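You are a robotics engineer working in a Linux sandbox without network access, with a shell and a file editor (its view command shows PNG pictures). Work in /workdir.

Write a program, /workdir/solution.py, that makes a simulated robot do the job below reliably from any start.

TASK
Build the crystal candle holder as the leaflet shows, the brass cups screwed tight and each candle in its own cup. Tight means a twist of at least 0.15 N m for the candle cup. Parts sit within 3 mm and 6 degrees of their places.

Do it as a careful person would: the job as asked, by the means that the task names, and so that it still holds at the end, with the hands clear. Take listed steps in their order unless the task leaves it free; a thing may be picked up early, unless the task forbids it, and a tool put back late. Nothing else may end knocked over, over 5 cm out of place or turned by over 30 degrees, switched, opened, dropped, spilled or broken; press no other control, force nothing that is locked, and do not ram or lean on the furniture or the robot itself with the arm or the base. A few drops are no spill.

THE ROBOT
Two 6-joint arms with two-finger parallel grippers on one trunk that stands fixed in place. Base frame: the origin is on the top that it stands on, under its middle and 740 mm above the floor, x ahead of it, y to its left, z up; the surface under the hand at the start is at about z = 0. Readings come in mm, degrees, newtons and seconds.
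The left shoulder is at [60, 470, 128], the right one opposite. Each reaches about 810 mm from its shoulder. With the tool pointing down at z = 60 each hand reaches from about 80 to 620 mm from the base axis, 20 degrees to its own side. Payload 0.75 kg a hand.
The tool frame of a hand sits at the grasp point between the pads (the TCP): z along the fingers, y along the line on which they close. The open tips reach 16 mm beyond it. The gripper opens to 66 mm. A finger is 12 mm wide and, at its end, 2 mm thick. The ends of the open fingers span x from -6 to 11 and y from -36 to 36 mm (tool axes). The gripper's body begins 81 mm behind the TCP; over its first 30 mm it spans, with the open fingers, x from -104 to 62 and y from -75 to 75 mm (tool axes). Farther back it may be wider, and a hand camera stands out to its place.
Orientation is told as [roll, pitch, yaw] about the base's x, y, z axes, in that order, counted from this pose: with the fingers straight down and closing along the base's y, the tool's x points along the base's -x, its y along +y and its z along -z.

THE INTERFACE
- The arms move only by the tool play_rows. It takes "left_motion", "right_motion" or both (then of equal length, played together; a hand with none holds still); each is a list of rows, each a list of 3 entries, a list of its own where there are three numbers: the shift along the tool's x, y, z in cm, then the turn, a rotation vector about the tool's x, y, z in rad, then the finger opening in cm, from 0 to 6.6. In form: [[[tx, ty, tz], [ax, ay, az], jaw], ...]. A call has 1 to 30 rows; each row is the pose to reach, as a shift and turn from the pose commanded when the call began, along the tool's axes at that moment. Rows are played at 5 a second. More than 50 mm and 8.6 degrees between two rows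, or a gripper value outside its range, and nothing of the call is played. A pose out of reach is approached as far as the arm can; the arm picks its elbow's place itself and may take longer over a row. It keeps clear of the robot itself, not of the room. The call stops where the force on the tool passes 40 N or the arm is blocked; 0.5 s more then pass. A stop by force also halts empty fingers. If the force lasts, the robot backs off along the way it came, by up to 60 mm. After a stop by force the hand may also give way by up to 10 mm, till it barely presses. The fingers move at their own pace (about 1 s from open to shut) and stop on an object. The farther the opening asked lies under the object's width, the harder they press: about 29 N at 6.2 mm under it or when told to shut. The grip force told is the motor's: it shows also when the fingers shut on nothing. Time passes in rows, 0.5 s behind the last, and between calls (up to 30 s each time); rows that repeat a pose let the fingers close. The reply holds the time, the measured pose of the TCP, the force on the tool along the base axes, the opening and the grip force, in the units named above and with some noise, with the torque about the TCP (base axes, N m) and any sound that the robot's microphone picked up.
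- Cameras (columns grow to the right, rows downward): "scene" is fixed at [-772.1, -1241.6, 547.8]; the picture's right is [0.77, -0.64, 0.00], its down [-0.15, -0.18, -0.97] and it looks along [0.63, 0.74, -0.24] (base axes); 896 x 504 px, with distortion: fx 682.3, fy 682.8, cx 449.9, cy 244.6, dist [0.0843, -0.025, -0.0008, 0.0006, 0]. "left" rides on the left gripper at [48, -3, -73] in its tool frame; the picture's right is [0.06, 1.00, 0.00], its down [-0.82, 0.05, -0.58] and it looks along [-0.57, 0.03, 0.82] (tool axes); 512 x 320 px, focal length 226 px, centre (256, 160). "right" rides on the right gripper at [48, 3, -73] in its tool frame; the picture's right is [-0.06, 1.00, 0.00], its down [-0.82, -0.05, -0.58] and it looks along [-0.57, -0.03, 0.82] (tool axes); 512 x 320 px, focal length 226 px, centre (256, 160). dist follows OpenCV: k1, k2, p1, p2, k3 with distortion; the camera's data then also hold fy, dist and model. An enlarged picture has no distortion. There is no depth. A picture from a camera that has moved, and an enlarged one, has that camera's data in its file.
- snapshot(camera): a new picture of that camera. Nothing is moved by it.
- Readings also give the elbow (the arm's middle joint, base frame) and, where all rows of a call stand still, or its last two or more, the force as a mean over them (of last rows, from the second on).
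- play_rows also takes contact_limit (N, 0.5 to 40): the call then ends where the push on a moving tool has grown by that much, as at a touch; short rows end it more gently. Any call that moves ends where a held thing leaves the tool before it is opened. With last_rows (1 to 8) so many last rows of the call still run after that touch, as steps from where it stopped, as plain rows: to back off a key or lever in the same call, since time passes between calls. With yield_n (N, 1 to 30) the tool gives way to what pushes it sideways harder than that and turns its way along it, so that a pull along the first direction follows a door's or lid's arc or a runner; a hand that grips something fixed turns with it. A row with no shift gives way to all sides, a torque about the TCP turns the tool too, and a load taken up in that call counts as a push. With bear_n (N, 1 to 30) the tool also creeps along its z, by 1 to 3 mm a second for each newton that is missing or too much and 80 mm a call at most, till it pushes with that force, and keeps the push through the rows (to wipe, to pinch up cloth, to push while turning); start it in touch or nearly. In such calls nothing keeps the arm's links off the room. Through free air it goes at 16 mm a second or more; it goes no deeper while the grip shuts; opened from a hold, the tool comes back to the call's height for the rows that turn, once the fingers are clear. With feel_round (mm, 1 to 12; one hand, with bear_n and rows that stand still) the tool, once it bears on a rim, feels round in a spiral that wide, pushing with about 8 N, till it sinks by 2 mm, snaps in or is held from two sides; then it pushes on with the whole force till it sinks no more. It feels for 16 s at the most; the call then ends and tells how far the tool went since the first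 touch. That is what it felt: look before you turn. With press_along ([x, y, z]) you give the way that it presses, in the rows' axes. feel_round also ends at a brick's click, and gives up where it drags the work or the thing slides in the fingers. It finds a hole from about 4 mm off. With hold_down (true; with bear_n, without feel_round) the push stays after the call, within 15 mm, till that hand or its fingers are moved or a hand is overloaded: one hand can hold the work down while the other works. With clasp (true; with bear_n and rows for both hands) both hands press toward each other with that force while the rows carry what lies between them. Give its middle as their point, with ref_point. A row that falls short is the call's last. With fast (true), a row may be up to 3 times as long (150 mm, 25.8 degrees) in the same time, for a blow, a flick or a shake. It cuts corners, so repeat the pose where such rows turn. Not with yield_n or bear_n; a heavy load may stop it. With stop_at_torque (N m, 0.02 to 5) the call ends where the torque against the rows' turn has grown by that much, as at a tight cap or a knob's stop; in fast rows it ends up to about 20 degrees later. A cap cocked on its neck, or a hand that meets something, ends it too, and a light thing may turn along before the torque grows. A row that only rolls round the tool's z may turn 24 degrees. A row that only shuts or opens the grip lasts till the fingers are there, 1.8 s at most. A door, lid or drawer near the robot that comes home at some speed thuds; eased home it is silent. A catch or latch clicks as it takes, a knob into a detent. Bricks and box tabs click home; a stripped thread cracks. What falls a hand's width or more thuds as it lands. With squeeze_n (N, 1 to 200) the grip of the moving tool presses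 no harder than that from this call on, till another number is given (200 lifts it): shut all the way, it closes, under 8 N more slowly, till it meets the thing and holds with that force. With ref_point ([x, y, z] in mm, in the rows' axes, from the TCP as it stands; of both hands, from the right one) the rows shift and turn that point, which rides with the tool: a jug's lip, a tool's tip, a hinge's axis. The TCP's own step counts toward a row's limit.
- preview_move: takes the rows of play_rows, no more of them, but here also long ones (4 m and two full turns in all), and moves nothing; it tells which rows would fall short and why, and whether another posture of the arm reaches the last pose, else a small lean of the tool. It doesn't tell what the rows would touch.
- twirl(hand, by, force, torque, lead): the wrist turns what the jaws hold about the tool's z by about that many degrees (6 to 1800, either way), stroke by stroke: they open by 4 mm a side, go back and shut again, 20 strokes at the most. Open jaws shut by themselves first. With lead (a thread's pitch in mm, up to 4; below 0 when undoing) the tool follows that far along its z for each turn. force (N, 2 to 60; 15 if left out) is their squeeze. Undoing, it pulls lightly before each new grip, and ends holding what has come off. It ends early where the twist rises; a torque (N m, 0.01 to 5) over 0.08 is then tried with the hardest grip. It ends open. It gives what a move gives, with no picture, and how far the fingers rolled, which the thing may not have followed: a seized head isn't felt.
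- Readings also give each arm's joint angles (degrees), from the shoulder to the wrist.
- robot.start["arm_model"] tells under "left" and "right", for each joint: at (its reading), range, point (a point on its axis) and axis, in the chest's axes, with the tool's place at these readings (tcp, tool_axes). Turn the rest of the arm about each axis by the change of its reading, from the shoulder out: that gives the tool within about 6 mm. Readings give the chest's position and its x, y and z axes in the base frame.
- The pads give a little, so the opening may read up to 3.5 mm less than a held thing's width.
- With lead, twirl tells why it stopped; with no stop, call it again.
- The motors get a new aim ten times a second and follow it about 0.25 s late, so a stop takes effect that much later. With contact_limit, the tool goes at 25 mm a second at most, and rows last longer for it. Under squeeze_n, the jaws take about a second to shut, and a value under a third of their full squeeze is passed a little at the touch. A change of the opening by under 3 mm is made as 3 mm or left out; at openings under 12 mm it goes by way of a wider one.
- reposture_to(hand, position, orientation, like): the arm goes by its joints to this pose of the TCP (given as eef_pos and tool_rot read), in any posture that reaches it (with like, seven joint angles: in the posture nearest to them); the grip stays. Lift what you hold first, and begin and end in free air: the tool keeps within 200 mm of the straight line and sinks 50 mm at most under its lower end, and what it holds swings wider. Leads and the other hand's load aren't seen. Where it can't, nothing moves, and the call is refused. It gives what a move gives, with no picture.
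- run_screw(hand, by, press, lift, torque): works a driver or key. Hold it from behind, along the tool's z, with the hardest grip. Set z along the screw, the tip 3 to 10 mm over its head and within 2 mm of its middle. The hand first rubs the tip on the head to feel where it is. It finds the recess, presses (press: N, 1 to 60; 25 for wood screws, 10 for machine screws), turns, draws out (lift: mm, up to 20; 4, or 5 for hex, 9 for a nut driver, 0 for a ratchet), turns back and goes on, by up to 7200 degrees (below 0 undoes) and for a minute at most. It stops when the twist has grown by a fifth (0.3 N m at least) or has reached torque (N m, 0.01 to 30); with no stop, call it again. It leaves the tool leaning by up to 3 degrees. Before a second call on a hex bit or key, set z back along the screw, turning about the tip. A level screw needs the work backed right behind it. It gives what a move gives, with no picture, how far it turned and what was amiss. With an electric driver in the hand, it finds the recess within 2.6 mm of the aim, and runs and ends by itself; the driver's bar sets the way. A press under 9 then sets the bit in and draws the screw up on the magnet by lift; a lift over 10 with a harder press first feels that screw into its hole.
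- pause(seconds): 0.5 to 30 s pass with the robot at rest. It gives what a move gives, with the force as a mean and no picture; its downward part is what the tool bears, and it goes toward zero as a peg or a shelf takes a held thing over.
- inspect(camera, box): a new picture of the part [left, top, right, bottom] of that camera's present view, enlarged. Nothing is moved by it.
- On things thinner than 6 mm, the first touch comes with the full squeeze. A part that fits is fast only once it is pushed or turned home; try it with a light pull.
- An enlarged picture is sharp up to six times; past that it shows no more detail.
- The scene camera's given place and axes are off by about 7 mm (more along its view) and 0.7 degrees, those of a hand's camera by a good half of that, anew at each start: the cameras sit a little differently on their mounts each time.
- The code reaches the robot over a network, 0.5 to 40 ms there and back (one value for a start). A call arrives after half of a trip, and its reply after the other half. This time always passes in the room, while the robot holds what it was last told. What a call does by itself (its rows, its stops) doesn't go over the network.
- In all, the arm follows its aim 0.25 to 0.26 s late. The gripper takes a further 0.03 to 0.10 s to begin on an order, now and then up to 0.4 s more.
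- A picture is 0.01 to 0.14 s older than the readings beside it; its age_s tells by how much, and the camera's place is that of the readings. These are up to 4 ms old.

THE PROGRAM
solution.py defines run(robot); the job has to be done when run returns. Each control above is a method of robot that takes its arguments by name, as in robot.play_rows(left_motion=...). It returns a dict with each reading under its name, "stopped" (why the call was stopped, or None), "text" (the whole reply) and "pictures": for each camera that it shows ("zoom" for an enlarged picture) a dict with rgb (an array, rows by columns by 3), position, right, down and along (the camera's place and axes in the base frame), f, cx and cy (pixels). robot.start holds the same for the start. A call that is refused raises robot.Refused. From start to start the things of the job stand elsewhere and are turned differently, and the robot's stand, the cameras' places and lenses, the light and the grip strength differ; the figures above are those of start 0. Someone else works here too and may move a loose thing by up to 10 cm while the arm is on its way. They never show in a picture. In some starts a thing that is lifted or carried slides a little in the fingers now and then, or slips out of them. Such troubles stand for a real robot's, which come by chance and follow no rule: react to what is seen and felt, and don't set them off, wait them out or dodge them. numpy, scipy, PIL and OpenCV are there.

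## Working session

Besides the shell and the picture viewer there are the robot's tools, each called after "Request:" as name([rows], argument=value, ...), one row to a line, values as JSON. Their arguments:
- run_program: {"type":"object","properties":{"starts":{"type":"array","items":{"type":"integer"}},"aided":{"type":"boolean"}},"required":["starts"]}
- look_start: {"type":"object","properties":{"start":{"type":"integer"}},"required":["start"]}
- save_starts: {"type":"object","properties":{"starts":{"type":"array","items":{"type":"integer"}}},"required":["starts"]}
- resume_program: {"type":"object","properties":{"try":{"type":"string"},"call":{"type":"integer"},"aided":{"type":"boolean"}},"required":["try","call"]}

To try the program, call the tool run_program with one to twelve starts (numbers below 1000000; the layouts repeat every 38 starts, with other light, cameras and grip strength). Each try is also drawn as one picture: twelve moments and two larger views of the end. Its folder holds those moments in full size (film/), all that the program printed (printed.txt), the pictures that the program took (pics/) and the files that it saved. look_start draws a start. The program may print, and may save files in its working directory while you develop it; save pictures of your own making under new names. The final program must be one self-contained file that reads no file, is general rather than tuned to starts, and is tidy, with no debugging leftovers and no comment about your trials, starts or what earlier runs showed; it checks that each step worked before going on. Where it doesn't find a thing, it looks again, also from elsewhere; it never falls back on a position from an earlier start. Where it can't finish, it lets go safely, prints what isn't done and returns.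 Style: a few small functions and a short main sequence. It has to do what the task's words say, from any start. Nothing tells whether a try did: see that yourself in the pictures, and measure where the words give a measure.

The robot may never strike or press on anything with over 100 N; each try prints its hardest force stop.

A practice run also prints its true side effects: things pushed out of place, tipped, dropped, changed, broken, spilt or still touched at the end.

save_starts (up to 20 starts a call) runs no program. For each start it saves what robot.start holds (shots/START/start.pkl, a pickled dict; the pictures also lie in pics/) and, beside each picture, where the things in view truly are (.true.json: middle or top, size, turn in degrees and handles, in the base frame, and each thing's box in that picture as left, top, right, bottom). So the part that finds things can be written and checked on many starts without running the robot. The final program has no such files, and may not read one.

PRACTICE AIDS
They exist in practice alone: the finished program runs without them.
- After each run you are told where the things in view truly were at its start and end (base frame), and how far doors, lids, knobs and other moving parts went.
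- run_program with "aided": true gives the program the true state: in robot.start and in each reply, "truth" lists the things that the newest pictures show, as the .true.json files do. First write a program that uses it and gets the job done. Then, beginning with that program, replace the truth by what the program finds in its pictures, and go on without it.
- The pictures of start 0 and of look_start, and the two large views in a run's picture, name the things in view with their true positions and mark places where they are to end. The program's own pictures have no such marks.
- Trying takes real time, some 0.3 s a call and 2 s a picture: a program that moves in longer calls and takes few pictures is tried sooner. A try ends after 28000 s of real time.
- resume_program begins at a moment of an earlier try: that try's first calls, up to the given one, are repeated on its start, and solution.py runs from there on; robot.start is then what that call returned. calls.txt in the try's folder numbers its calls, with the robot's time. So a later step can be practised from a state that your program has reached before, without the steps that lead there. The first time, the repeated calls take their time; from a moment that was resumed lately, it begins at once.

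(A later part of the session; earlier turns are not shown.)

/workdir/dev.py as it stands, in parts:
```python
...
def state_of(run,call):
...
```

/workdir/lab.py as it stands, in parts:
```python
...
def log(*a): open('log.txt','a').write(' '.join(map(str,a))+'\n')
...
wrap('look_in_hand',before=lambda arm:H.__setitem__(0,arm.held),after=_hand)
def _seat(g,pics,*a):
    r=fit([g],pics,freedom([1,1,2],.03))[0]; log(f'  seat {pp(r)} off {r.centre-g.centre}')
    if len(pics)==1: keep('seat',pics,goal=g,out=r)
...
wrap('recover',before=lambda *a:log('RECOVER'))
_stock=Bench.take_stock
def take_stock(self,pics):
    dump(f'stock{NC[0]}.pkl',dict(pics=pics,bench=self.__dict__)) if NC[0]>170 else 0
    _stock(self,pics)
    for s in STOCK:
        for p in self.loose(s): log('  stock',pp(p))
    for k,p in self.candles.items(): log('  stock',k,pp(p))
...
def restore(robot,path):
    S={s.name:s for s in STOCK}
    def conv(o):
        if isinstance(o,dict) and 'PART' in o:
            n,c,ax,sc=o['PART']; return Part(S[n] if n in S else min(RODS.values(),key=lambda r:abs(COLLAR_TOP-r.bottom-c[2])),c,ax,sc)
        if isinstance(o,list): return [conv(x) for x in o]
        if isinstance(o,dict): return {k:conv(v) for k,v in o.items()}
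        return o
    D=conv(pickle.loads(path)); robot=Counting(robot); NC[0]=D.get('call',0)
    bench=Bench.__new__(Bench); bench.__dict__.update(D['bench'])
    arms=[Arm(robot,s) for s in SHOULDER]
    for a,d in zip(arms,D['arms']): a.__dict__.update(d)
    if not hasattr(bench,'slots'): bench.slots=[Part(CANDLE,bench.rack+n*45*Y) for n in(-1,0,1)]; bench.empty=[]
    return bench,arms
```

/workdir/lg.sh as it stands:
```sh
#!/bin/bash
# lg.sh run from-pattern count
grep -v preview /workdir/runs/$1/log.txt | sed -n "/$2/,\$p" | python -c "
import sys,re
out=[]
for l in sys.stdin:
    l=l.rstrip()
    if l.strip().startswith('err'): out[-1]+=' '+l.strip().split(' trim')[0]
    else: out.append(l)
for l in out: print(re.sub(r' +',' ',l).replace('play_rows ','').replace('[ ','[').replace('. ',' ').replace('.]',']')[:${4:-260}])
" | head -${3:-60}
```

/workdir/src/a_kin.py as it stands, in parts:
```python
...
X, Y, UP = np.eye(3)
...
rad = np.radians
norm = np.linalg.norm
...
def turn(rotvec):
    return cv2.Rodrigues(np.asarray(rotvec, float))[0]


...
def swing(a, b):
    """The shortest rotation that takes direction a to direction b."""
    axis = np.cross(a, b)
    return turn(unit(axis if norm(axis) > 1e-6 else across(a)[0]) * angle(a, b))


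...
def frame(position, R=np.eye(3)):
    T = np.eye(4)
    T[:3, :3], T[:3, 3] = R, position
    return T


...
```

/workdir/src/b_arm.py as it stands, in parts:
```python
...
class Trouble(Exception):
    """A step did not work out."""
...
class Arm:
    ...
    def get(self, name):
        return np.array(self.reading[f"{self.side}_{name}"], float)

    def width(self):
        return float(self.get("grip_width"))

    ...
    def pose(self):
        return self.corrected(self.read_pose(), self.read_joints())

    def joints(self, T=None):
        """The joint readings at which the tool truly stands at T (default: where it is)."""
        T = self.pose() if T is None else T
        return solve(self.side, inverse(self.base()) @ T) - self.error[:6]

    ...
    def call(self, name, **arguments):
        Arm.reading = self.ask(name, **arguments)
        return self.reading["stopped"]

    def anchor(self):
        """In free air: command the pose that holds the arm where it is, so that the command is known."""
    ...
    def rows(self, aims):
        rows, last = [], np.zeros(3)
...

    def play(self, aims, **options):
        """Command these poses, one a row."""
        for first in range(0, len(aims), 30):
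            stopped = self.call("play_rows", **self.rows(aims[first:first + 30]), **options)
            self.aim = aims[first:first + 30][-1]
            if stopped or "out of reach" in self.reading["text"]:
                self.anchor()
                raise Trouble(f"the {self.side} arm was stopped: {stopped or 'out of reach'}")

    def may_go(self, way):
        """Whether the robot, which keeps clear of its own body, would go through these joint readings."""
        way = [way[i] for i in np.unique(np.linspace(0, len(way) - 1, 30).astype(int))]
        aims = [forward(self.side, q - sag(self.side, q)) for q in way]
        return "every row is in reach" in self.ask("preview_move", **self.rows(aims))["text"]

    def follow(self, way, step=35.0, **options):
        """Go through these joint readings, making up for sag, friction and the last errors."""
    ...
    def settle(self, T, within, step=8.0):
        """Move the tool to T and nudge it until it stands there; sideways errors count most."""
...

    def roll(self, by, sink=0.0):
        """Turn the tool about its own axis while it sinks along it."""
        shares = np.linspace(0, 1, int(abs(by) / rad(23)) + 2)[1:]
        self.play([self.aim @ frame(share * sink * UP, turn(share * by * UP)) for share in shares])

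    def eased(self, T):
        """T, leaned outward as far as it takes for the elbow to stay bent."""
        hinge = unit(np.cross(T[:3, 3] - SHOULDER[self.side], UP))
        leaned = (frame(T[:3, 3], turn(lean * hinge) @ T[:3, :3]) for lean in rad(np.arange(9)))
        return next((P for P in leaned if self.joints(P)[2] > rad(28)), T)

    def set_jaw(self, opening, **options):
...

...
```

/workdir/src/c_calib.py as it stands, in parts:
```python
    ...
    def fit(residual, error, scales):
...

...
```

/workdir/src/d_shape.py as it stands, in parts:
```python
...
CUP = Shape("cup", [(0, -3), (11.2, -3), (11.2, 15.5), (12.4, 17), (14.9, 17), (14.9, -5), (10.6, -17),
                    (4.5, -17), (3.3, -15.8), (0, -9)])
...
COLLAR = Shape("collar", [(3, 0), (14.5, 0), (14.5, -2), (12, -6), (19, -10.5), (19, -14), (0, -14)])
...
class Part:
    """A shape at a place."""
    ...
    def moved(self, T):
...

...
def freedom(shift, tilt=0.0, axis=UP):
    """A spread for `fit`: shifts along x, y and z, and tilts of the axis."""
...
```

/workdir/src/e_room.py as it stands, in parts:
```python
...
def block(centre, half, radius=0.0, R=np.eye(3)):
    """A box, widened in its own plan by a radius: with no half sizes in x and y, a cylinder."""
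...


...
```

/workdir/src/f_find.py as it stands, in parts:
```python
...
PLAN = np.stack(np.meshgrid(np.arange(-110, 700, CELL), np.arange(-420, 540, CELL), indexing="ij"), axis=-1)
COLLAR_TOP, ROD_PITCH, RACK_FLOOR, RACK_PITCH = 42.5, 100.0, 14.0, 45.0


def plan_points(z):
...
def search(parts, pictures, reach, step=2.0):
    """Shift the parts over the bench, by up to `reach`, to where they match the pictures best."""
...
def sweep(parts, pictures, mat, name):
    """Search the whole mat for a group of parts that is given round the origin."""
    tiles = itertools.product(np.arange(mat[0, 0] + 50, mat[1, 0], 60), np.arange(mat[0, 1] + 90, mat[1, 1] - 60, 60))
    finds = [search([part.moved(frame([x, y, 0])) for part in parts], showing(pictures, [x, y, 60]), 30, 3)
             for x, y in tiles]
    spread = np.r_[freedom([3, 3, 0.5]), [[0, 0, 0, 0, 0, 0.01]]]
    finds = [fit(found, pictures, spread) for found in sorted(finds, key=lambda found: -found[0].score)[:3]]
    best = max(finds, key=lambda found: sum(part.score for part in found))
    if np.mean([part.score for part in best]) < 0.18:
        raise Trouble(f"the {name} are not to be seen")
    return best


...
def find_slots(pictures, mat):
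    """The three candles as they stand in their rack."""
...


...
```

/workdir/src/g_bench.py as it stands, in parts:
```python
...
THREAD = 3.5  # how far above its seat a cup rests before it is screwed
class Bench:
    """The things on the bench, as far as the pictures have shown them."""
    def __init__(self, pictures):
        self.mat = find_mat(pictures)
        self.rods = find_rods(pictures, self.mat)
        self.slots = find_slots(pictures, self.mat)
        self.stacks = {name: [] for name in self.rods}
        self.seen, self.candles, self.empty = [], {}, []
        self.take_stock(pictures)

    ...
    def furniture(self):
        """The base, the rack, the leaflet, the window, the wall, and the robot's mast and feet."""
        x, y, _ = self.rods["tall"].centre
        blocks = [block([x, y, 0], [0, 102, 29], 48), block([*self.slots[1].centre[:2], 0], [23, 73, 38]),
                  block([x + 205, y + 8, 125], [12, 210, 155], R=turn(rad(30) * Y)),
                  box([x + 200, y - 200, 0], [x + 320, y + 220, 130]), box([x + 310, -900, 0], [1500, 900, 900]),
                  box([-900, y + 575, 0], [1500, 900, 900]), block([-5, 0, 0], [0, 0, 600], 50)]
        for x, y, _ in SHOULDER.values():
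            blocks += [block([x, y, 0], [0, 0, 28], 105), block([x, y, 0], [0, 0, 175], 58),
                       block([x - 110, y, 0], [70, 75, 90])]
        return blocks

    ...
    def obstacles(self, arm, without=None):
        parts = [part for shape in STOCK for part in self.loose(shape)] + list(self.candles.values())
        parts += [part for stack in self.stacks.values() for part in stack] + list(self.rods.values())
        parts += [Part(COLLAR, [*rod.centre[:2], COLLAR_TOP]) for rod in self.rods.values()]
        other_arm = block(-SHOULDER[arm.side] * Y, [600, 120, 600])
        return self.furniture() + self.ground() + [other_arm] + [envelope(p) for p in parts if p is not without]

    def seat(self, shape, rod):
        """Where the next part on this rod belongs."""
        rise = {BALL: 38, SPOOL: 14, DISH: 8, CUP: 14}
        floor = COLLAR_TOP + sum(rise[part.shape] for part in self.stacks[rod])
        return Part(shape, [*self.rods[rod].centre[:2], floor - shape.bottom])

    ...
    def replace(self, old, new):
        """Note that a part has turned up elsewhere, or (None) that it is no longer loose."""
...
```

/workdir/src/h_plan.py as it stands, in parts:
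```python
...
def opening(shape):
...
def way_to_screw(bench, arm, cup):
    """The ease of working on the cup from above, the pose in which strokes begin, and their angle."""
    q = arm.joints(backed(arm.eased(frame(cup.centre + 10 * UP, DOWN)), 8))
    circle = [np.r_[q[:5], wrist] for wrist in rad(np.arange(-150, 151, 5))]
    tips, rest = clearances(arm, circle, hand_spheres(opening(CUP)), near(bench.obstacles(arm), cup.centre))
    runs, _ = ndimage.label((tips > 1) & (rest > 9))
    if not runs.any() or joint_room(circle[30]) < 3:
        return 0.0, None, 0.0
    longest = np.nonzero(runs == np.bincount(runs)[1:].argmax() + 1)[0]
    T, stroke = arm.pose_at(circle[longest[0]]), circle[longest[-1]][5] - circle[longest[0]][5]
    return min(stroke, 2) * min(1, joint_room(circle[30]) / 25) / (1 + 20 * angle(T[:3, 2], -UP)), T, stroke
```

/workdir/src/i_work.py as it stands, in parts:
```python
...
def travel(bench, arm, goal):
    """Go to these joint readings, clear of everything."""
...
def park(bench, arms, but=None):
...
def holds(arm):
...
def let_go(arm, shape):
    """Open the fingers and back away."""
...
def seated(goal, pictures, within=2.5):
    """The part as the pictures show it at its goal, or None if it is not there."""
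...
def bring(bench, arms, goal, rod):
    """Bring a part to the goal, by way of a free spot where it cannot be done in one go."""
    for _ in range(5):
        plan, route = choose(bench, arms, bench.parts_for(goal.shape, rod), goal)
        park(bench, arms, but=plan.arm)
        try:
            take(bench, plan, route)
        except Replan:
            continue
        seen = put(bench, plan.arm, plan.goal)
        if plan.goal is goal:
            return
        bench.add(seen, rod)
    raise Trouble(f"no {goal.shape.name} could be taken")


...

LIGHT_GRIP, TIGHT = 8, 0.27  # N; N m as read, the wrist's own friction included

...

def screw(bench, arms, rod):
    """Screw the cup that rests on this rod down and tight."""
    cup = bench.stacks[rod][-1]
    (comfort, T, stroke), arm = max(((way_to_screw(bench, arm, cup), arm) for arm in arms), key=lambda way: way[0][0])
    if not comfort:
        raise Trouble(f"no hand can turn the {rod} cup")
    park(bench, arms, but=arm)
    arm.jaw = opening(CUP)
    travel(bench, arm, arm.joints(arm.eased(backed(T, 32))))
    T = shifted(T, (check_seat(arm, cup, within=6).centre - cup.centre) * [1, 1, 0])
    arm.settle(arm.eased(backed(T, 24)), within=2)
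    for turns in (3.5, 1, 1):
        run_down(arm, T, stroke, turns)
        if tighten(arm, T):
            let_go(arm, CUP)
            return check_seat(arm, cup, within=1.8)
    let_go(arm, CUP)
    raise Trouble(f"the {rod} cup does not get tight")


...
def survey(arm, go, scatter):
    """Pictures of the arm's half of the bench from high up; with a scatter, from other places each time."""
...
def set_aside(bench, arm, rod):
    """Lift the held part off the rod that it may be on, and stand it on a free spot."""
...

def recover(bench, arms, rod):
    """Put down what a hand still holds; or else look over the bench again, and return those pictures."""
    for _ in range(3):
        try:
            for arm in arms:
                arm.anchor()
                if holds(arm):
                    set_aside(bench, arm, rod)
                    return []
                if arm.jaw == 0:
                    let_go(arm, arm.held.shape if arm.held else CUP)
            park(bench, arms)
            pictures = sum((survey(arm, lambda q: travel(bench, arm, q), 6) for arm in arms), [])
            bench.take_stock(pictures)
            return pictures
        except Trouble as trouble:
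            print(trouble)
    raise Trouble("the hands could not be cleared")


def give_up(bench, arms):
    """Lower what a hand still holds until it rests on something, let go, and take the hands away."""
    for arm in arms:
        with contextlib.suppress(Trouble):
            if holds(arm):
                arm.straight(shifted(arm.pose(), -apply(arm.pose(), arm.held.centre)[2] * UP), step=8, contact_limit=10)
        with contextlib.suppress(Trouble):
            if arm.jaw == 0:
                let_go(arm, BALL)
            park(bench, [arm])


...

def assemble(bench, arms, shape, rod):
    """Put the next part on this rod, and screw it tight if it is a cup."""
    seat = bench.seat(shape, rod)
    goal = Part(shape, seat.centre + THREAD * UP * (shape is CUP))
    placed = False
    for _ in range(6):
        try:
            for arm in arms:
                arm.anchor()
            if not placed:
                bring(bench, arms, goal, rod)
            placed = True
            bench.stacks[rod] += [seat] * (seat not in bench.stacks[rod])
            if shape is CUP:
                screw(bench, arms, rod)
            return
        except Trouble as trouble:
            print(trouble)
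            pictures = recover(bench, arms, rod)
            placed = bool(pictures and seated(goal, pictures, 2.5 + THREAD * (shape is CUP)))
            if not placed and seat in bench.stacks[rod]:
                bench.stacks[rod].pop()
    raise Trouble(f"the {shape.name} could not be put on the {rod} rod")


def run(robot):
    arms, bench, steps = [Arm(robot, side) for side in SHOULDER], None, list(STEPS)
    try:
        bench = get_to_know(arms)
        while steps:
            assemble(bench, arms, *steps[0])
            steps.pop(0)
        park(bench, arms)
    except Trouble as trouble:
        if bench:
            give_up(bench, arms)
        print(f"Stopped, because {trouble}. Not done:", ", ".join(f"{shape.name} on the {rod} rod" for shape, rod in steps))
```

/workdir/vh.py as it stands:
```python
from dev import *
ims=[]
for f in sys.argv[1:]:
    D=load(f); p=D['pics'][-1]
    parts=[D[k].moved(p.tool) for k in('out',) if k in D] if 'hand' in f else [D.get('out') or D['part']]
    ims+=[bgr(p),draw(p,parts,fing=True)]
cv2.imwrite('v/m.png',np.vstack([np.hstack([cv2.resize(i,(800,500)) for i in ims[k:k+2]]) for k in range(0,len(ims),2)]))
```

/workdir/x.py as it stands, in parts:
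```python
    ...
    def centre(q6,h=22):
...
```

```bash
cd /workdir && ./lg.sh 023_start38 "off \[-0.58 -0.02" 100 300 2>/dev/null | grep -v stock| sed -E 's/ t[0-9]+ / /; s/q\[[-0-9]+ [-0-9]+ [-0-9]+ [-0-9]+ [-0-9]+ /q6[/' | cut -c1-150 | head -36; echo ...;  ./lg.sh 023_start38 "off \[-1.54" 100 300 2>/dev/null | grep -v stock| sed -E 's/ t[0-9]+ / /; s/q\[[-0-9]+ [-0-9]+ [-0-9]+ [-0-9]+ [-0-9]+ /q6[/' | cut -c1-150 | head -22
```

```text
 seat cup [354.5 125.7 160.5] ax [0 -0.01 1 ] s 0.50 off [-0.58 -0.02 2.95]
 #865 l r2 p[354.8 123.7 201.4] q6[-150] F[0.5 -0.2 1.1] M[-0.02 0.05 0 ] w43.8 err [0.3 -1.9 1.9]
 #866 l r1 p[354.9 124.5 200.4] q6[-150] F[3 -2.3 1.7] M[0.01 0.04 -0.04] w43.8 err [0.4 -1.1 0.9]
 #867 l r7 p[354.1 126.6 174.8] q6[-150] F[2.6 -4.2 1.8] M[0.04 0.01 0.05] w43.8 err [-0.3 0.9 -0.7]
 #868 l {'squeeze_n': 8} r1 p[355.4 128.5 174.9] q6[-150] F[0.4 0.2 -0.6] M[0.03 -0.07 0.03] w29.4
 #869 l r14 p[355.1 126.7 174.7] q6[150] F[0 -2 -0.1] M[-0.08 0.03 0.09] w28.8
 #870 l r1 p[354.5 127.8 174.8] q6[150] F[-1.1 0.1 -0.6] M[-0.06 0.01 0.04] w44.0
 #871 l r14 p[354.6 128 175.6] q6[-149] F[1 -0.2 -0.6] M[0.04 0.02 -0.02] w44.0
 #872 l r1 p[355.3 128.1 175.7] q6[-150] F[-1.5 2.5 -0.3] M[0.02 0.03 0 ] w44.0 err [0.8 2.4 0.2]
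 #873 l r1 p[355.2 126.2 175.4] q6[-150] F[-3.2 4.8 -2.2] M[-0.06 0.02 -0.03] w44.0 err [0.8 0.5 -0.1]
 #874 l {'squeeze_n': 8} r1 p[355.4 126 175.3] q6[-150] F[-0.4 1.4 0.2] M[0.12 0.08 -0.04] w28.8
 #875 l r14 p[355.7 126.1 174.5] q6[149] F[-1.3 1.2 -0.1] M[-0.02 0 0.05] w28.8
 #876 l r1 p[356.3 125 174.5] q6[149] F[0.1 -0.3 0.6] M[0.05 -0.02 0.02] w43.8
 #877 l r14 p[354.7 125.5 174.4] q6[-150] F[0.4 0.5 0.3] M[-0.01 -0.04 0 ] w43.8
 #878 l {'squeeze_n': 8} r1 p[355.5 125.8 174.9] q6[-150] F[1.6 -1.4 1.2] M[0.1 0.04 0 ] w28.8
 #879 l r14 p[356.1 126.2 174 ] q6[149] F[-0.1 0.6 -0.1] M[0.09 -0.03 0.04] w28.8
 #880 l r1 p[356.2 125.4 173.9] q6[149] F[-0.5 0.6 -0.3] M[0.06 0.01 0.03] w43.8
 #881 l r14 p[354.4 125.5 174 ] q6[-150] F[-2.5 2.2 -1.8] M[0 -0.06 -0.04] w43.8
 #882 l {'squeeze_n': 8} r1 p[355.7 125.9 174.2] q6[-150] F[-0.1 2.9 -0.1] M[0.04 -0.01 0 ] w29.0
 #883 l r14 p[355.9 126 173.7] q6[149] F[0.1 0.2 1.5] M[-0.02 0.02 0.1 ] w29.8
 #884 l r1 p[356.1 125 173.9] q6[150] F[0.1 -0.2 0.1] M[0.07 0 0 ] w43.8
 #885 l r14 p[355.1 125 173.7] q6[-150] F[-1.2 1.6 -0.3] M[-0.02 0 -0.02] w43.8
 #886 l r1 p[355.2 125.3 173.8] q6[-150] F[3.4 -3.5 -0.4] M[-0.03 0.04 0.01] w43.8 err [0.7 -0.3 -1.7]
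 #887 l {'squeeze_n': 8} r1 p[355.7 125.4 173.7] q6[-150] F[4.9 -5 0.8] M[0.09 0.07 -0.06] w29.7
 #888 l r14 p[361.3 119.7 179.5] q6[149] F[4.4 -4.1 -4.1] M[0.02 -0.01 0.04] w8.0 ['stopped in row 14 (left hand): the held thing left the tool; the c
 #889 l pause {'seconds': 0.5} r0 p[361.8 119.2 179.2] q6[149] F[5.9 -6.2 -4.4] M[0.02 0.05 0.03] w6.2
 #890 l reposture_to r0 p[367.1 119.2 179.1] q6[149] F[4.3 -3.9 -6.9] M[-0.02 0.03 0.04] w4.1
 !! screw: the left arm was stopped: stopped in row 14 (left hand): the held thing left the tool; the commanded pose is now the measured one
RECOVER
 #891 l pause {'seconds': 0.5} r0 p[367.3 119.3 179 ] q6[149] F[5.9 -4.3 -7.6] M[-0.03 -0.03 0.04] w4.1
 #892 l reposture_to r0 p[373.4 120.4 179.2] q6[149] F[6.8 -4.7 -2.6] M[0.02 0.07 0.04] w1.1
 #893 l r1 p[374.5 120.7 179.3] q6[149] F[1.3 -0.3 0.5] M[0.02 0.04 -0.01] w43.4
 #894 l r6 p[371.1 124.4 223.1] q6[149] F[0.5 0 -2.9] M[-0.01 -0.06 -0.03] w43.4 err [-0.3 1.2 -1 ]
 #895 r pause {'seconds': 0.5} r0 p[350.2 -469.1 315.1] q6[0] F[-0.4 0 0.1] M[0.02 0.01 -0.02] w43.3
 #896 r reposture_to r0 p[350 -469.1 315.1] q6[0] F[-0.4 0.3 -1.8] M[-0.01 -0.06 -0.04] w43.3
 #898 l r27 p[352.1 473.1 316.4] q6[1] F[3.1 -0.5 1.8] M[0.02 -0.06 -0.05] w43.4 err [-1.1 1 3.5]
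...
 seat cup [353.5 126.8 157.4] ax [0 -0.01 1 ] s 0.51 off [-1.54 1.09 -0.1 ]
 #1072 l r2 p[354.9 125.8 199.1] q6[-150] F[4.2 -4.2 1.2] M[0.01 0 -0.02] w43.4 err [1.4 -1 -0.4]
 #1073 l r6 p[353.7 127.2 175.3] q6[-150] F[3.8 -3.3 0.4] M[0.09 0.02 0.01] w43.4 err [0.1 0.4 -0.2]
 #1074 l {'squeeze_n': 8} r1 p[354.4 127.5 175.2] q6[-150] F[3.1 -3.5 -0.3] M[0.02 -0.03 -0.06] w28.8
 #1075 l r14 p[356.9 121.6 180 ] q6[149] F[9.3 -11.8 1.8] M[0.06 0.03 0.16] w11.6
 #1076 l r1 p[352.8 126.7 177.1] q6[149] F[2.3 -2.8 1.7] M[0 -0.05 0.07] w43.5
 #1077 l r14 p[351.6 128.6 176.4] q6[-150] F[1.3 0.4 -1.2] M[-0.02 -0.03 -0.01] w43.5
 #1078 l r1 p[351.1 128.2 176.5] q6[-150] F[-2.6 3.7 -1.4] M[0 -0.05 0.02] w43.5 err [-2.4 1.4 1 ]
 #1079 l r1 p[352.3 126.7 176.3] q6[-150] F[-3.3 3.4 -1 ] M[0 -0.02 0.01] w43.5 err [-1.3 -0 0.8]
 #1080 l r1 p[353 126.4 175.9] q6[-150] F[-4.3 2.8 -1.6] M[-0.04 0 0.01] w43.5 err [-0.5 -0.3 0.4]
 #1081 l {'squeeze_n': 8} r1 p[354 127.2 175.8] q6[-150] F[-1.6 1.5 1.6] M[-0.04 0.12 -0.02] w29.3
 #1082 l r14 p[375.4 148.8 175.2] q6[32] F[2.3 -3 2.9] M[0.02 0.06 -0.03] w0.0 ['stopped in row 9 (left hand): the held thing left the tool; the comma
 #1083 l pause {'seconds': 0.5} r0 p[375.5 148.8 175.2] q6[32] F[1.3 -3.3 2.8] M[0 0.05 -0.02] w0.0
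 #1084 l reposture_to r0 p[374.9 149.2 175.1] q6[32] F[-0.9 1.5 -0.5] M[-0.05 -0.01 -0.03] w0.0
 !! screw: the left arm was stopped: stopped in row 9 (left hand): the held thing left the tool; the commanded pose is now the measured one
RECOVER
 #1085 l pause {'seconds': 0.5} r0 p[375 149.2 175.3] q6[32] F[-0.9 0.2 -0.5] M[-0.04 -0.01 0.01] w0.0
 #1086 l reposture_to r0 p[375 149.2 175.4] q6[32] F[-0.4 1 -0.7] M[-0.07 -0.01 0 ] w0.0
 #1087 l r1 p[375.2 149.6 175.5] q6[32] F[1.9 -1.1 0.6] M[-0.01 0.08 0.01] w44.2
 #1088 l r5 p[374.2 149.4 217.9] q6[32] F[-0.7 2.4 -1.7] M[-0.03 0.01 0.03] w44.2 err [-0.2 1.2 -2.6]
 #1089 r pause {'seconds': 0.5} r0 p[352.7 -468.8 313.2] q6[-0] F[0.3 -0.5 0.2] M[0.01 0.01 0 ] w43.3
 #1090 r reposture_to r0 p[352.6 -468.8 313.2] q6[-0] F[-0.4 -1 -0.9] M[-0.01 -0.03 0 ] w43.3
```

```bash
cd /workdir && cat > ed.py <<'E'
def sub(f,a,b):
    s=open(f).read(); assert a in s,(f,a); open(f,'w').write(s.replace(a,b))
def cut(f,a,b,new):
    s=open(f).read(); i=s.index(a); j=s.index(b,i) if b else len(s); open(f,'w').write(s[:i]+new+s[j:])
E
python - <<'E'
from ed import *
cut('src/b_arm.py','    def play(self','    def may_go','''    def play(self, aims, **options):
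        """Command these poses, one a row. Tells whether the torque that was asked for has ended the move."""
        for first in range(0, len(aims), 30):
            stopped = self.call("play_rows", **self.rows(aims[first:first + 30]), **options)
            self.aim = aims[first:first + 30][-1]
            if stopped or "out of reach" in self.reading["text"]:
                self.anchor()
                if "torque grew" in str(stopped):
                    return True
                raise Trouble(f"the {self.side} arm was stopped: {stopped or 'out of reach'}")
        return False

''')
cut('src/b_arm.py','    def roll(self','    def eased','''    def roll(self, by, sink=0.0, **options):
        """Turn the tool about its own axis while it sinks along it."""
        shares = np.linspace(0, 1, int(by / rad(8)) + 2)[1:]
        return self.play([self.aim @ frame(share * sink * UP, turn(share * by * UP)) for share in shares], **options)

''')
cut('src/i_work.py','LIGHT_GRIP, TIGHT','def screw','''SEATED, TIGHT = 0.12, 0.27  # N m; the latter as read, with the wrist's own friction in it


def grip_cup(arm, T, squeeze):
    arm.follow([arm.joints(T)])
    arm.settle(T, within=1.2, step=4)
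    arm.set_jaw(0, squeeze_n=squeeze)
    if abs(arm.width() - 2 * CUP.radius) > 3:
        raise Trouble("the fingers have missed the cup")
    return arm.pose()


def strays(arm, start):
    """Fingers that slip on a seated cup roll the hand off to the side."""
    return norm((arm.pose() - start)[:2, 3]) > 4


def run_down(arm, T, stroke):
    """Turn the cup clockwise with a light grip, stroke by stroke, until it meets its seat."""
    for _ in range(int(rad(1500) / stroke)):
        start = grip_cup(arm, T, squeeze=16)
        met = arm.roll(stroke, sink=1.0, stop_at_torque=SEATED) or strays(arm, start)
        arm.set_jaw(opening(CUP))
        if met:
            return


def tighten(arm, T):
    """Turn the cup in small steps with the full grip. Tells whether the twist has risen to tight."""
    start = grip_cup(arm, T, squeeze=200)
    for _ in range(14):
        arm.roll(rad(3))
        twist = arm.get("wrist_torque")[2]
        if twist > TIGHT or strays(arm, start):
            break
    arm.set_jaw(opening(CUP))
    return twist > TIGHT


''')
sub('src/i_work.py','''    for turns in (3.5, 1, 1):
        run_down(arm, T, stroke, turns)
''','''    for _ in range(5):
        run_down(arm, T, stroke)
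''')
sub('src/h_plan.py','rad(np.arange(-150, 151, 5))]','rad(np.arange(-115, 116, 5))]')
s=open('src/h_plan.py').read().replace('circle[30]','circle[0]'); open('src/h_plan.py','w').write(s)
# holder
sub('src/g_bench.py','''        self.slots = find_slots(pictures, self.mat)
''','''        self.origin = self.rods["tall"].centre.copy()
        self.slots = find_slots(pictures, self.mat)
''')
sub('src/g_bench.py','''    def take_stock(self''','''    def holder(self):
        """The rods, their collars and all that has been put on them."""
        rods = list(self.rods.values())
        return rods + [Part(COLLAR, [*rod.centre[:2], COLLAR_TOP]) for rod in rods] + sum(self.stacks.values(), [])

    def follow_holder(self, pictures):
        """Find the holder again, which may have been pushed."""
        parts, pivot = self.holder(), self.rods["tall"].centre
        turns = [frame(pivot - R @ pivot, R) for R in map(turn, np.outer(rad(np.arange(-15, 16, 3)), UP))]
        finds = [search([part.moved(T) for part in parts], pictures, 40, 2.5) for T in turns]
        for part, found in zip(parts, fit(max(finds, key=lambda found: found[0].score), pictures, SLIDING)):
            part.centre[:2] = found.centre[:2]

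    def take_stock(self''')
sub('src/g_bench.py','''        x, y, _ = self.rods["tall"].centre
        blocks = [block([x, y, 0], [0, 102, 29], 48), block(''','''        x, y, _ = self.origin
        medium, tall, short = (rod.centre * [1, 1, 0] for rod in self.rods.values())
        blocks = [block(tall, [0, 102, 29], 48, swing(Y, medium - short)), block(''')
sub('src/g_bench.py','''        parts += [part for stack in self.stacks.values() for part in stack] + list(self.rods.values())
        parts += [Part(COLLAR, [*rod.centre[:2], COLLAR_TOP]) for rod in self.rods.values()]
''','')
sub('src/g_bench.py',"+ list(self.candles.values())\n","+ list(self.candles.values()) + self.holder()\n")
sub('src/f_find.py','''    spread = np.r_[freedom([3, 3, 0.5]), [[0, 0, 0, 0, 0, 0.01]]]
    finds = [fit(found, pictures, spread) for''','''    finds = [fit(found, pictures, SLIDING) for''')
sub('src/f_find.py','''42.5, 100.0, 14.0, 45.0
''','''42.5, 100.0, 14.0, 45.0
SLIDING = np.r_[freedom([3, 3, 0.5]), [[0, 0, 0, 0, 0, 0.01]]]
''')
cut('src/i_work.py','def recover','def give_up','''def recover(bench, arms, rod):
    """Empty the hands and look over the bench again. Returns the new pictures."""
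    for _ in range(3):
        try:
            for arm in arms:
                arm.anchor()
                if holds(arm):
                    set_aside(bench, arm, rod)
                elif arm.jaw == 0:
                    let_go(arm, arm.held.shape if arm.held else CUP)
            park(bench, arms)
            pictures = sum((survey(arm, lambda q: travel(bench, arm, q), 6) for arm in arms), [])
            bench.follow_holder(pictures)
            return pictures
        except Trouble as trouble:
            print(trouble)
    raise Trouble("the hands could not be cleared")


''')
cut('src/i_work.py','def assemble','def run(','''def assemble(bench, arms, shape, rod):
    """Put the next part on this rod, and screw it tight if it is a cup."""
    stack, below, loose = bench.stacks[rod], list(bench.stacks[rod]), THREAD * (shape is CUP)
    for _ in range(6):
        try:
            for arm in arms:
                arm.anchor()
            if stack == below:
                bring(bench, arms, bench.seat(shape, rod, raised=loose), rod)
                stack.append(bench.seat(shape, rod))
            if shape is CUP:
                screw(bench, arms, rod)
            return
        except Trouble as trouble:
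            print(trouble)
        pictures = recover(bench, arms, rod)
        stack[:] = below
        if seated(bench.seat(shape, rod, raised=loose / 2), pictures, within=2.5 + loose / 2):
            stack.append(bench.seat(shape, rod))
        bench.take_stock(pictures)
    raise Trouble(f"the {shape.name} could not be put on the {rod} rod")


''')
sub('src/g_bench.py','def seat(self, shape, rod):','def seat(self, shape, rod, raised=0.0):')
sub('src/g_bench.py','floor - shape.bottom])','floor - shape.bottom + raised])')
sub('lab.py',"bench.empty=[]","bench.empty=[]\n    if not hasattr(bench,'origin'): bench.origin=bench.rods['tall'].centre.copy()")
sub('lab.py',"_stock=Bench.take_stock","_fh=Bench.follow_holder\ndef follow_holder(self,p):\n    _fh(self,p); log('  holder',[r.centre for r in self.rods.values()])\nBench.follow_holder=follow_holder\n_stock=Bench.take_stock")
E
ls runs/023_start38/*.pkl; cat > t7.py <<'E'
from dev import *
for f in sorted(glob.glob('runs/0[12][39]*/stock*.pkl')):
    B,pics=state_of(f,0); a=[r.centre.copy() for r in B.rods.values()]; t=time.time(); B.follow_holder(pics); print(f,[r.centre-c for r,c in zip(B.rods.values(),a)],time.time()-t)
E
python t7.py;  python mk.py 019_start38 715
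```

```text
runs/023_start38/stock1064.pkl
runs/023_start38/stock1258.pkl
runs/019_start38/stock1001.pkl [array([ 0.34, -0.16,  0.  ]), array([ 0.41, -0.16,  0.  ]), array([ 0.48, -0.16,  0.  ])] 7.023742914199829
runs/019_start5/stock457.pkl [array([-0.11, -0.28,  0.  ]), array([ 0.08, -0.28,  0.  ]), array([ 0.27, -0.28,  0.  ])] 2.5597949028015137
runs/023_start38/stock1064.pkl [array([-1.2 ,  0.82,  0.  ]), array([-0.49,  0.82,  0.  ]), array([0.22, 0.82, 0.  ])] 6.16504168510437
runs/023_start38/stock1258.pkl [array([29.59,  1.36,  0.  ]), array([15.46,  2.35,  0.  ]), array([1.33, 3.35, 0.  ])] 6.480437278747559
```

Request:
resume_program(try="019_start38", call=715, aided=true)

```text
start 38: the program crashed; ended at 1264 s after 474 calls; force stops 0; side effects: none; picture: runs/024_start38/film.png
truly, at the start (base frame, mm): crystal ball middle [378.0, 244.0, 28.0], turned 121.0 degrees; spool spacer middle [167.0, 204.0, 12.0], turned -165.0 degrees; crystal ball middle [91.0, 61.0, 19.0], turned -144.0 degrees; drip dish middle [273.0, -185.0, 16.0], turned -32.0 degrees; green candle middle [220.0, -57.0, 59.0], turned -90.0 degrees; crystal ball middle [236.0, 424.0, 19.0], turned -102.0 degrees; spool spacer middle [207.0, 141.0, 16.0], turned -25.0 degrees; crystal ball middle [109.0, 229.0, 19.0], turned 178.0 degrees; spool spacer middle [363.0, 337.0, 16.0], turned 49.0 degrees; drip dish middle [256.0, -278.0, 16.0], turned 173.0 degrees; cream candle middle [220.0, -102.0, 59.0], turned -90.0 degrees; crystal ball middle [433.0, 376.0, 19.0], turned -125.0 degrees; drip dish middle [359.0, -174.0, 16.0], turned -83.0 degrees; pink candle middle [220.0, -12.0, 59.0], turned -90.0 degrees; candle cup middle [104.0, -140.0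, 17.0], turned -51.0 degrees; candle cup middle [343.0, -320.0, 15.0], turned 178.0 degrees
truly, at the end (base frame, mm): crystal ball middle [350.0, 25.0, 62.0], turned 91.0 degrees; spool spacer middle [350.0, 24.0, 88.0], turned -16.0 degrees; crystal ball middle [350.0, -75.0, 62.0], turned 54.0 degrees; drip dish middle [350.0, 25.0, 192.0], turned -31.0 degrees; green candle middle [220.0, -59.0, 59.0], turned -90.0 degrees; crystal ball middle [350.0, 125.0, 114.0], turned -177.0 degrees; spool spacer middle [350.0, 24.0, 140.0], turned -28.0 degrees; crystal ball middle [350.0, 25.0, 114.0], turned 163.0 degrees; spool spacer middle [351.0, 125.0, 88.0], turned 33.0 degrees; crystal ball middle [350.0, 24.0, 166.0], turned -145.0 degrees; drip dish middle [350.0, -75.0, 88.0], turned 174.0 degrees; cream candle middle [220.0, -104.0, 59.0], turned -90.0 degrees; crystal ball middle [349.0, 125.0, 62.0], turned 159.0 degrees; drip dish middle [350.0, 125.0, 140.0], turned -86.0 degrees; pink candle middle [349.0, -75.0, 149.0], turned 165.0 degrees; candle cup middle [350.0, -75.0, 106.0], turned 79.0 degrees
the candle is not in its place
Traceback (most recent call last):
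  File "solution.py", line 1657, in run
    assemble(bench,arms,*step)
    ~~~~~~~~^^^^^^^^^^^^^^^^^^
  File "solution.py", line 1580, in g
    try: r=f(*a,**k)
           ~^^^^^^^^
  File "solution.py", line 1527, in assemble
    if seated(bench.seat(shape, rod, raised=loose / 2), pictures, within=2.5 + loose / 2):
       ~~~~~~^^^^^^^^^^^^^^^^^^^^^^^^^^^^^^^^^^^^^^^^^^^^^^^^^^^^^^^^^^^^^^^^^^^^^^^^^^^^
  File "solution.py", line 1579, in g
    if before: before(*a,**k)
               ~~~~~~^^^^^^^^
TypeError: _seat() got an unexpected keyword argument 'within'
```

```bash
cd /workdir && sed -i 's/def _seat(g,pics,\*a):/def _seat(g,pics,*a,**k):/' lab.py; grep -v '^    ' runs/024_start38/log.txt | grep -v 'stock\|locate' | cut -c1-200 | head -50; grep 'stop_at_torque\|squeeze_n.: 200' -A0 runs/024_start38/log.txt | sed -E 's/ t[0-9]+ / /; s/q\[[-0-9. ]+ ([-0-9]+)\.\]/q6 \1/; s/ +/ /g; s/play_rows//' | cut -c1-175; ls runs/024_start38/looks | tail -4; python vh.py $(ls runs/024_start38/looks/* | tail -2)
```

```text
STEP cup short call 715 real 0
  plan 0.99 right cup [ 108.9 -139.7   17.1] ax [0. 0. 1.] s 0.47 slant 15 -> [355.2 -74.3 109. ]
  in hand cup [ 1.3 -0.  13.3] ax [-0.26  0.01 -0.97] s 0.45 moved [-0.46 -0.04  0.34] [ 0.18 -0.12 -0.05] world cup [354.1 -78.4 132.3] ax [-0. -0.  1.] s 0.45
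FEEL
  seat cup [354.7 -73.9 108.6] ax [ 0.01 -0.01  1.  ] s 0.46 off [-0.44  0.38 -0.44]
  screw [('left', 0.0, np.float64(0.0), False), ('right', np.float64(1.92), np.float64(110.0), array([ 54.,  29.,  69.,  -1.,  83., -95.]))]
  seat cup [354.7 -74.3 108.7] ax [ 0.01 -0.01  1.  ] s 0.52 off [-0.48 -0.02  3.21]
  tighten True
  seat cup [354.6 -74.3 106.1] ax [ 0.   -0.01  1.  ] s 0.52 off [-0.59 -0.03  0.65]
STEP cup medium call 813 real 278
  plan 0.80 right cup [ 347.8 -319.5   15. ] ax [-0.04 -1.    0.  ] s 0.35 slant 55 -> [355.1 125.7 161. ]
  in hand cup [ 6.6 -0.   9.8] ax [-0.79  0.   -0.61] s 0.49 moved [ 0.65 -0.   -1.23] [ 0.19 -2.64 -0.27] world cup [352.2 125.6 186.9] ax [-0.04 -0.    1.  ] s 0.49
  seat cup [354.8 125.8 160.7] ax [-0.  0.  1.] s 0.45 off [-0.3   0.07 -0.28]
  screw [('left', np.float64(2.0), np.float64(230.0), array([ -49.,   19.,   74.,   -1.,   88., -115.])), ('right', 0.0, np.float64(0.0), False)]
  seat cup [354.8 125.8 160.5] ax [-0.01 -0.01  1.  ] s 0.48 off [-0.25  0.1   3.01]
  tighten True
  seat cup [354.8 125.6 158. ] ax [-0.01 -0.01  1.  ] s 0.53 off [-0.22 -0.11  0.46]
STEP cup tall call 902 real 538
  plan 0.78 right cup [ 422.5 -320.9   14.5] ax [-0.04 -1.    0.  ] s 0.35 slant 55 -> [355.1  25.7 213. ]
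  in hand cup [ 6.6 -0.  10. ] ax [-0.81 -0.01 -0.58] s 0.40 moved [ 1.24 -0.04 -0.4 ] [-0.41 -0.38  0.57] world cup [358.2  26.1 236.3] ax [0.01 0.   1.  ] s 0.40
  seat cup [355.1  25.1 212.7] ax [-0. -0.  1.] s 0.43 off [-0.01 -0.6  -0.25]
  screw [('left', np.float64(0.43), np.float64(230.0), array([ -56.,   43.,   24.,   -1.,  112., -115.])), ('right', 0.0, np.float64(0.0), False)]
  seat cup [355.1  25.8 212.3] ax [-0.01 -0.    1.  ] s 0.52 off [0.03 0.08 2.82]
  tighten True
  seat cup [354.8  25.8 209.2] ax [-0.01 -0.    1.  ] s 0.51 off [-0.3   0.13 -0.25]
STEP candle short call 984 real 764
  plan 0.99 right candle [225.  -11.3  59.4] ax [0. 0. 1.] s 0.33 slant 15 -> [355.2 -74.3 147.5]
  in hand candle [ 4.4 -0.1 26.5] ax [-0.26  0.   -0.96] s 0.35 moved [-0.99 -0.08  1.14] [ 0.42  0.47 -0.11] world candle [357.4 -72.3 183.6] ax [0.01 0.   1.  ] s 0.35
  seat candle [353.4 -73.8 144. ] ax [ 0.07 -0.02  1.  ] s 0.37 off [-1.78  0.56 -3.48]
  !! put: the candle is not in its place
RECOVER
  holder [array([354.81, 125.47, 149.65]), array([354.98,  25.47, 201.65]), array([355.15, -74.53,  97.65])]
 #727 r  {'squeeze_n': 200} r1 p[ 106.9 -138.8 30.6] q6 100 F[-1.9 1.6 3.1] M[ 0.13 0. -0.07] w29.0 
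--
 #755 r  {'stop_at_torque': 0.12} r14 p[355.1 -74. 121.8] q6 14 F[-2.3 -3.4 -0.2] M[ 0.05 -0.07 0.05] w28.7 
--
 #760 r  {'stop_at_torque': 0.12} r14 p[356. -73.6 124. ] q6 14 F[3.6 1.9 0.5] M[ 0.13 -0.13 0.06] w29.4 
--
 #764 r  {'stop_at_torque': 0.12} r14 p[355.5 -74.1 124.1] q6 14 F[ 1.1 1.6 -0.2] M[-0.01 -0.02 0.05] w29.3 
--
 #768 r  {'stop_at_torque': 0.12} r14 p[354.9 -74.5 123.9] q6 14 F[1.9 1.4 1. ] M[-0.2 -0.11 0.08] w28.6 
--
 #772 r  {'stop_at_torque': 0.12} r14 p[355. -74.4 123.6] q6 14 F[0.9 0.5 1.5] M[-0.06 -0.08 0.09] w29.4 
--
 #776 r  {'stop_at_torque': 0.12} r14 p[353.9 -75.1 122.9] q6 15 F[ 1.2 0.4 -0.5] M[0. 0.15 0.06] w28.6 
--
 #780 r  {'stop_at_torque': 0.12} r14 p[355.1 -74.2 123. ] q6 14 F[-0.1 -1.8 -0.1] M[ 0.04 -0.09 0.09] w29.3 
--
 #785 r  {'stop_at_torque': 0.12} r14 p[354.8 -74.4 123.4] q6 14 F[2.2 2.4 0.2] M[0.06 0.1 0.05] w29.4 
--
 #789 r  {'stop_at_torque': 0.12} r14 p[354.8 -74.5 123.5] q6 14 F[-1.1 -1.7 1. ] M[-0.05 0.15 0.04] w28.6 
--
 #793 r  {'stop_at_torque': 0.12} r14 p[355.1 -74.5 123.7] q6 14 F[-0.2 -1.6 -0.9] M[0.06 0.01 0.17] w29.4 
--
 #797 r  {'stop_at_torque': 0.12} r14 p[354.4 -74.4 123. ] q6 -80 F[-1. -0.9 -0.1] M[ 0.06 0.02 -0.21] w28.7 ['stopped in row 3 (right hand): the torque grew by the amount ask
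--
 #802 r  {'squeeze_n': 200} r1 p[354.3 -74.2 123.5] q6 -95 F[-0.7 -0.6 -0.2] M[ 0.06 -0.15 -0.08] w29.3 
--
 #830 r  {'squeeze_n': 200} r1 p[ 347.9 -330.8 20.9] q6 53 F[ 1.6 -0.6 1.3] M[-0.05 -0.04 -0.02] w29.4 
--
 #866 l  {'stop_at_torque': 0.12} r29 p[355.6 126.2 174.4] q6 114 F[1. 0.6 1.9] M[-0.07 0.04 0.06] w28.6 
--
 #870 l  {'stop_at_torque': 0.12} r29 p[356.7 126.3 175.4] q6 114 F[-0.6 1.6 -0.2] M[ 0.03 -0.01 0.09] w29.1 
--
 #874 l  {'stop_at_torque': 0.12} r29 p[356.7 126.4 175.1] q6 114 F[ 3.4 -2.2 0.2] M[-0.04 0.02 0.08] w29.4 
--
 #880 l  {'stop_at_torque': 0.12} r29 p[356.3 126.1 175.2] q6 114 F[ 0.8 -2.1 7.3] M[-0.04 0.05 0.05] w28.6 
--
 #884 l  {'stop_at_torque': 0.12} r29 p[355.8 125.8 175. ] q6 57 F[ 0.9 -1.4 2.8] M[ 0.06 0.08 -0.12] w29.5 ['stopped in row 23 (left hand): the torque grew by the amount aske
--
 #889 l  {'squeeze_n': 200} r1 p[355.2 125.1 175.9] q6 -115 F[ 3.5 -3.1 0.8] M[ 0.01 -0.17 -0.08] w29.3 
--
 #916 r  {'squeeze_n': 200} r1 p[ 422.2 -331.5 20.1] q6 59 F[ 0.5 -1.5 3.5] M[-0.08 0.09 0.03] w28.6 
--
 #944 l  {'stop_at_torque': 0.12} r29 p[356.2 26.5 224.5] q6 115 F[-2.4 4.3 -0.4] M[ 0.05 -0.01 0.06] w28.8 
--
 #948 l  {'stop_at_torque': 0.12} r29 p[355.8 26.6 227.7] q6 114 F[ 1.8 -2.1 1.3] M[0.14 0.01 0.08] w28.8 
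--
 #954 l  {'stop_at_torque': 0.12} r29 p[355.4 26.6 228.6] q6 115 F[ 0.6 -1.9 -1.6] M[ 0.1 -0.07 0.08] w29.5 
--
 #958 l  {'stop_at_torque': 0.12} r29 p[356.4 26.7 223.4] q6 114 F[ 2.6 -2.6 3.9] M[0.23 0.09 0.01] w29.3 
--
 #968 l  {'stop_at_torque': 0.12} r29 p[355.7 27.7 229.9] q6 51 F[ 2.2 -3.8 6.4] M[ 0.13 0.06 -0.08] w28.8 ['stopped in row 22 (left hand): the torque grew by the amount asked
--
 #974 l  {'squeeze_n': 200} r1 p[355.2 26.8 228.1] q6 -115 F[0.2 2.6 0.1] M[ 0.04 0.09 -0.05] w29.5 
--
 #1002 r  {'squeeze_n': 200} r1 p[224.9 -12.4 85.4] q6 -29 F[1.2 3.8 0. ] M[-0.04 0.01 0.06] w18.8 
0993_locate.pkl
0995_locate.pkl
1006_hand.pkl
1017_seat.pkl
```

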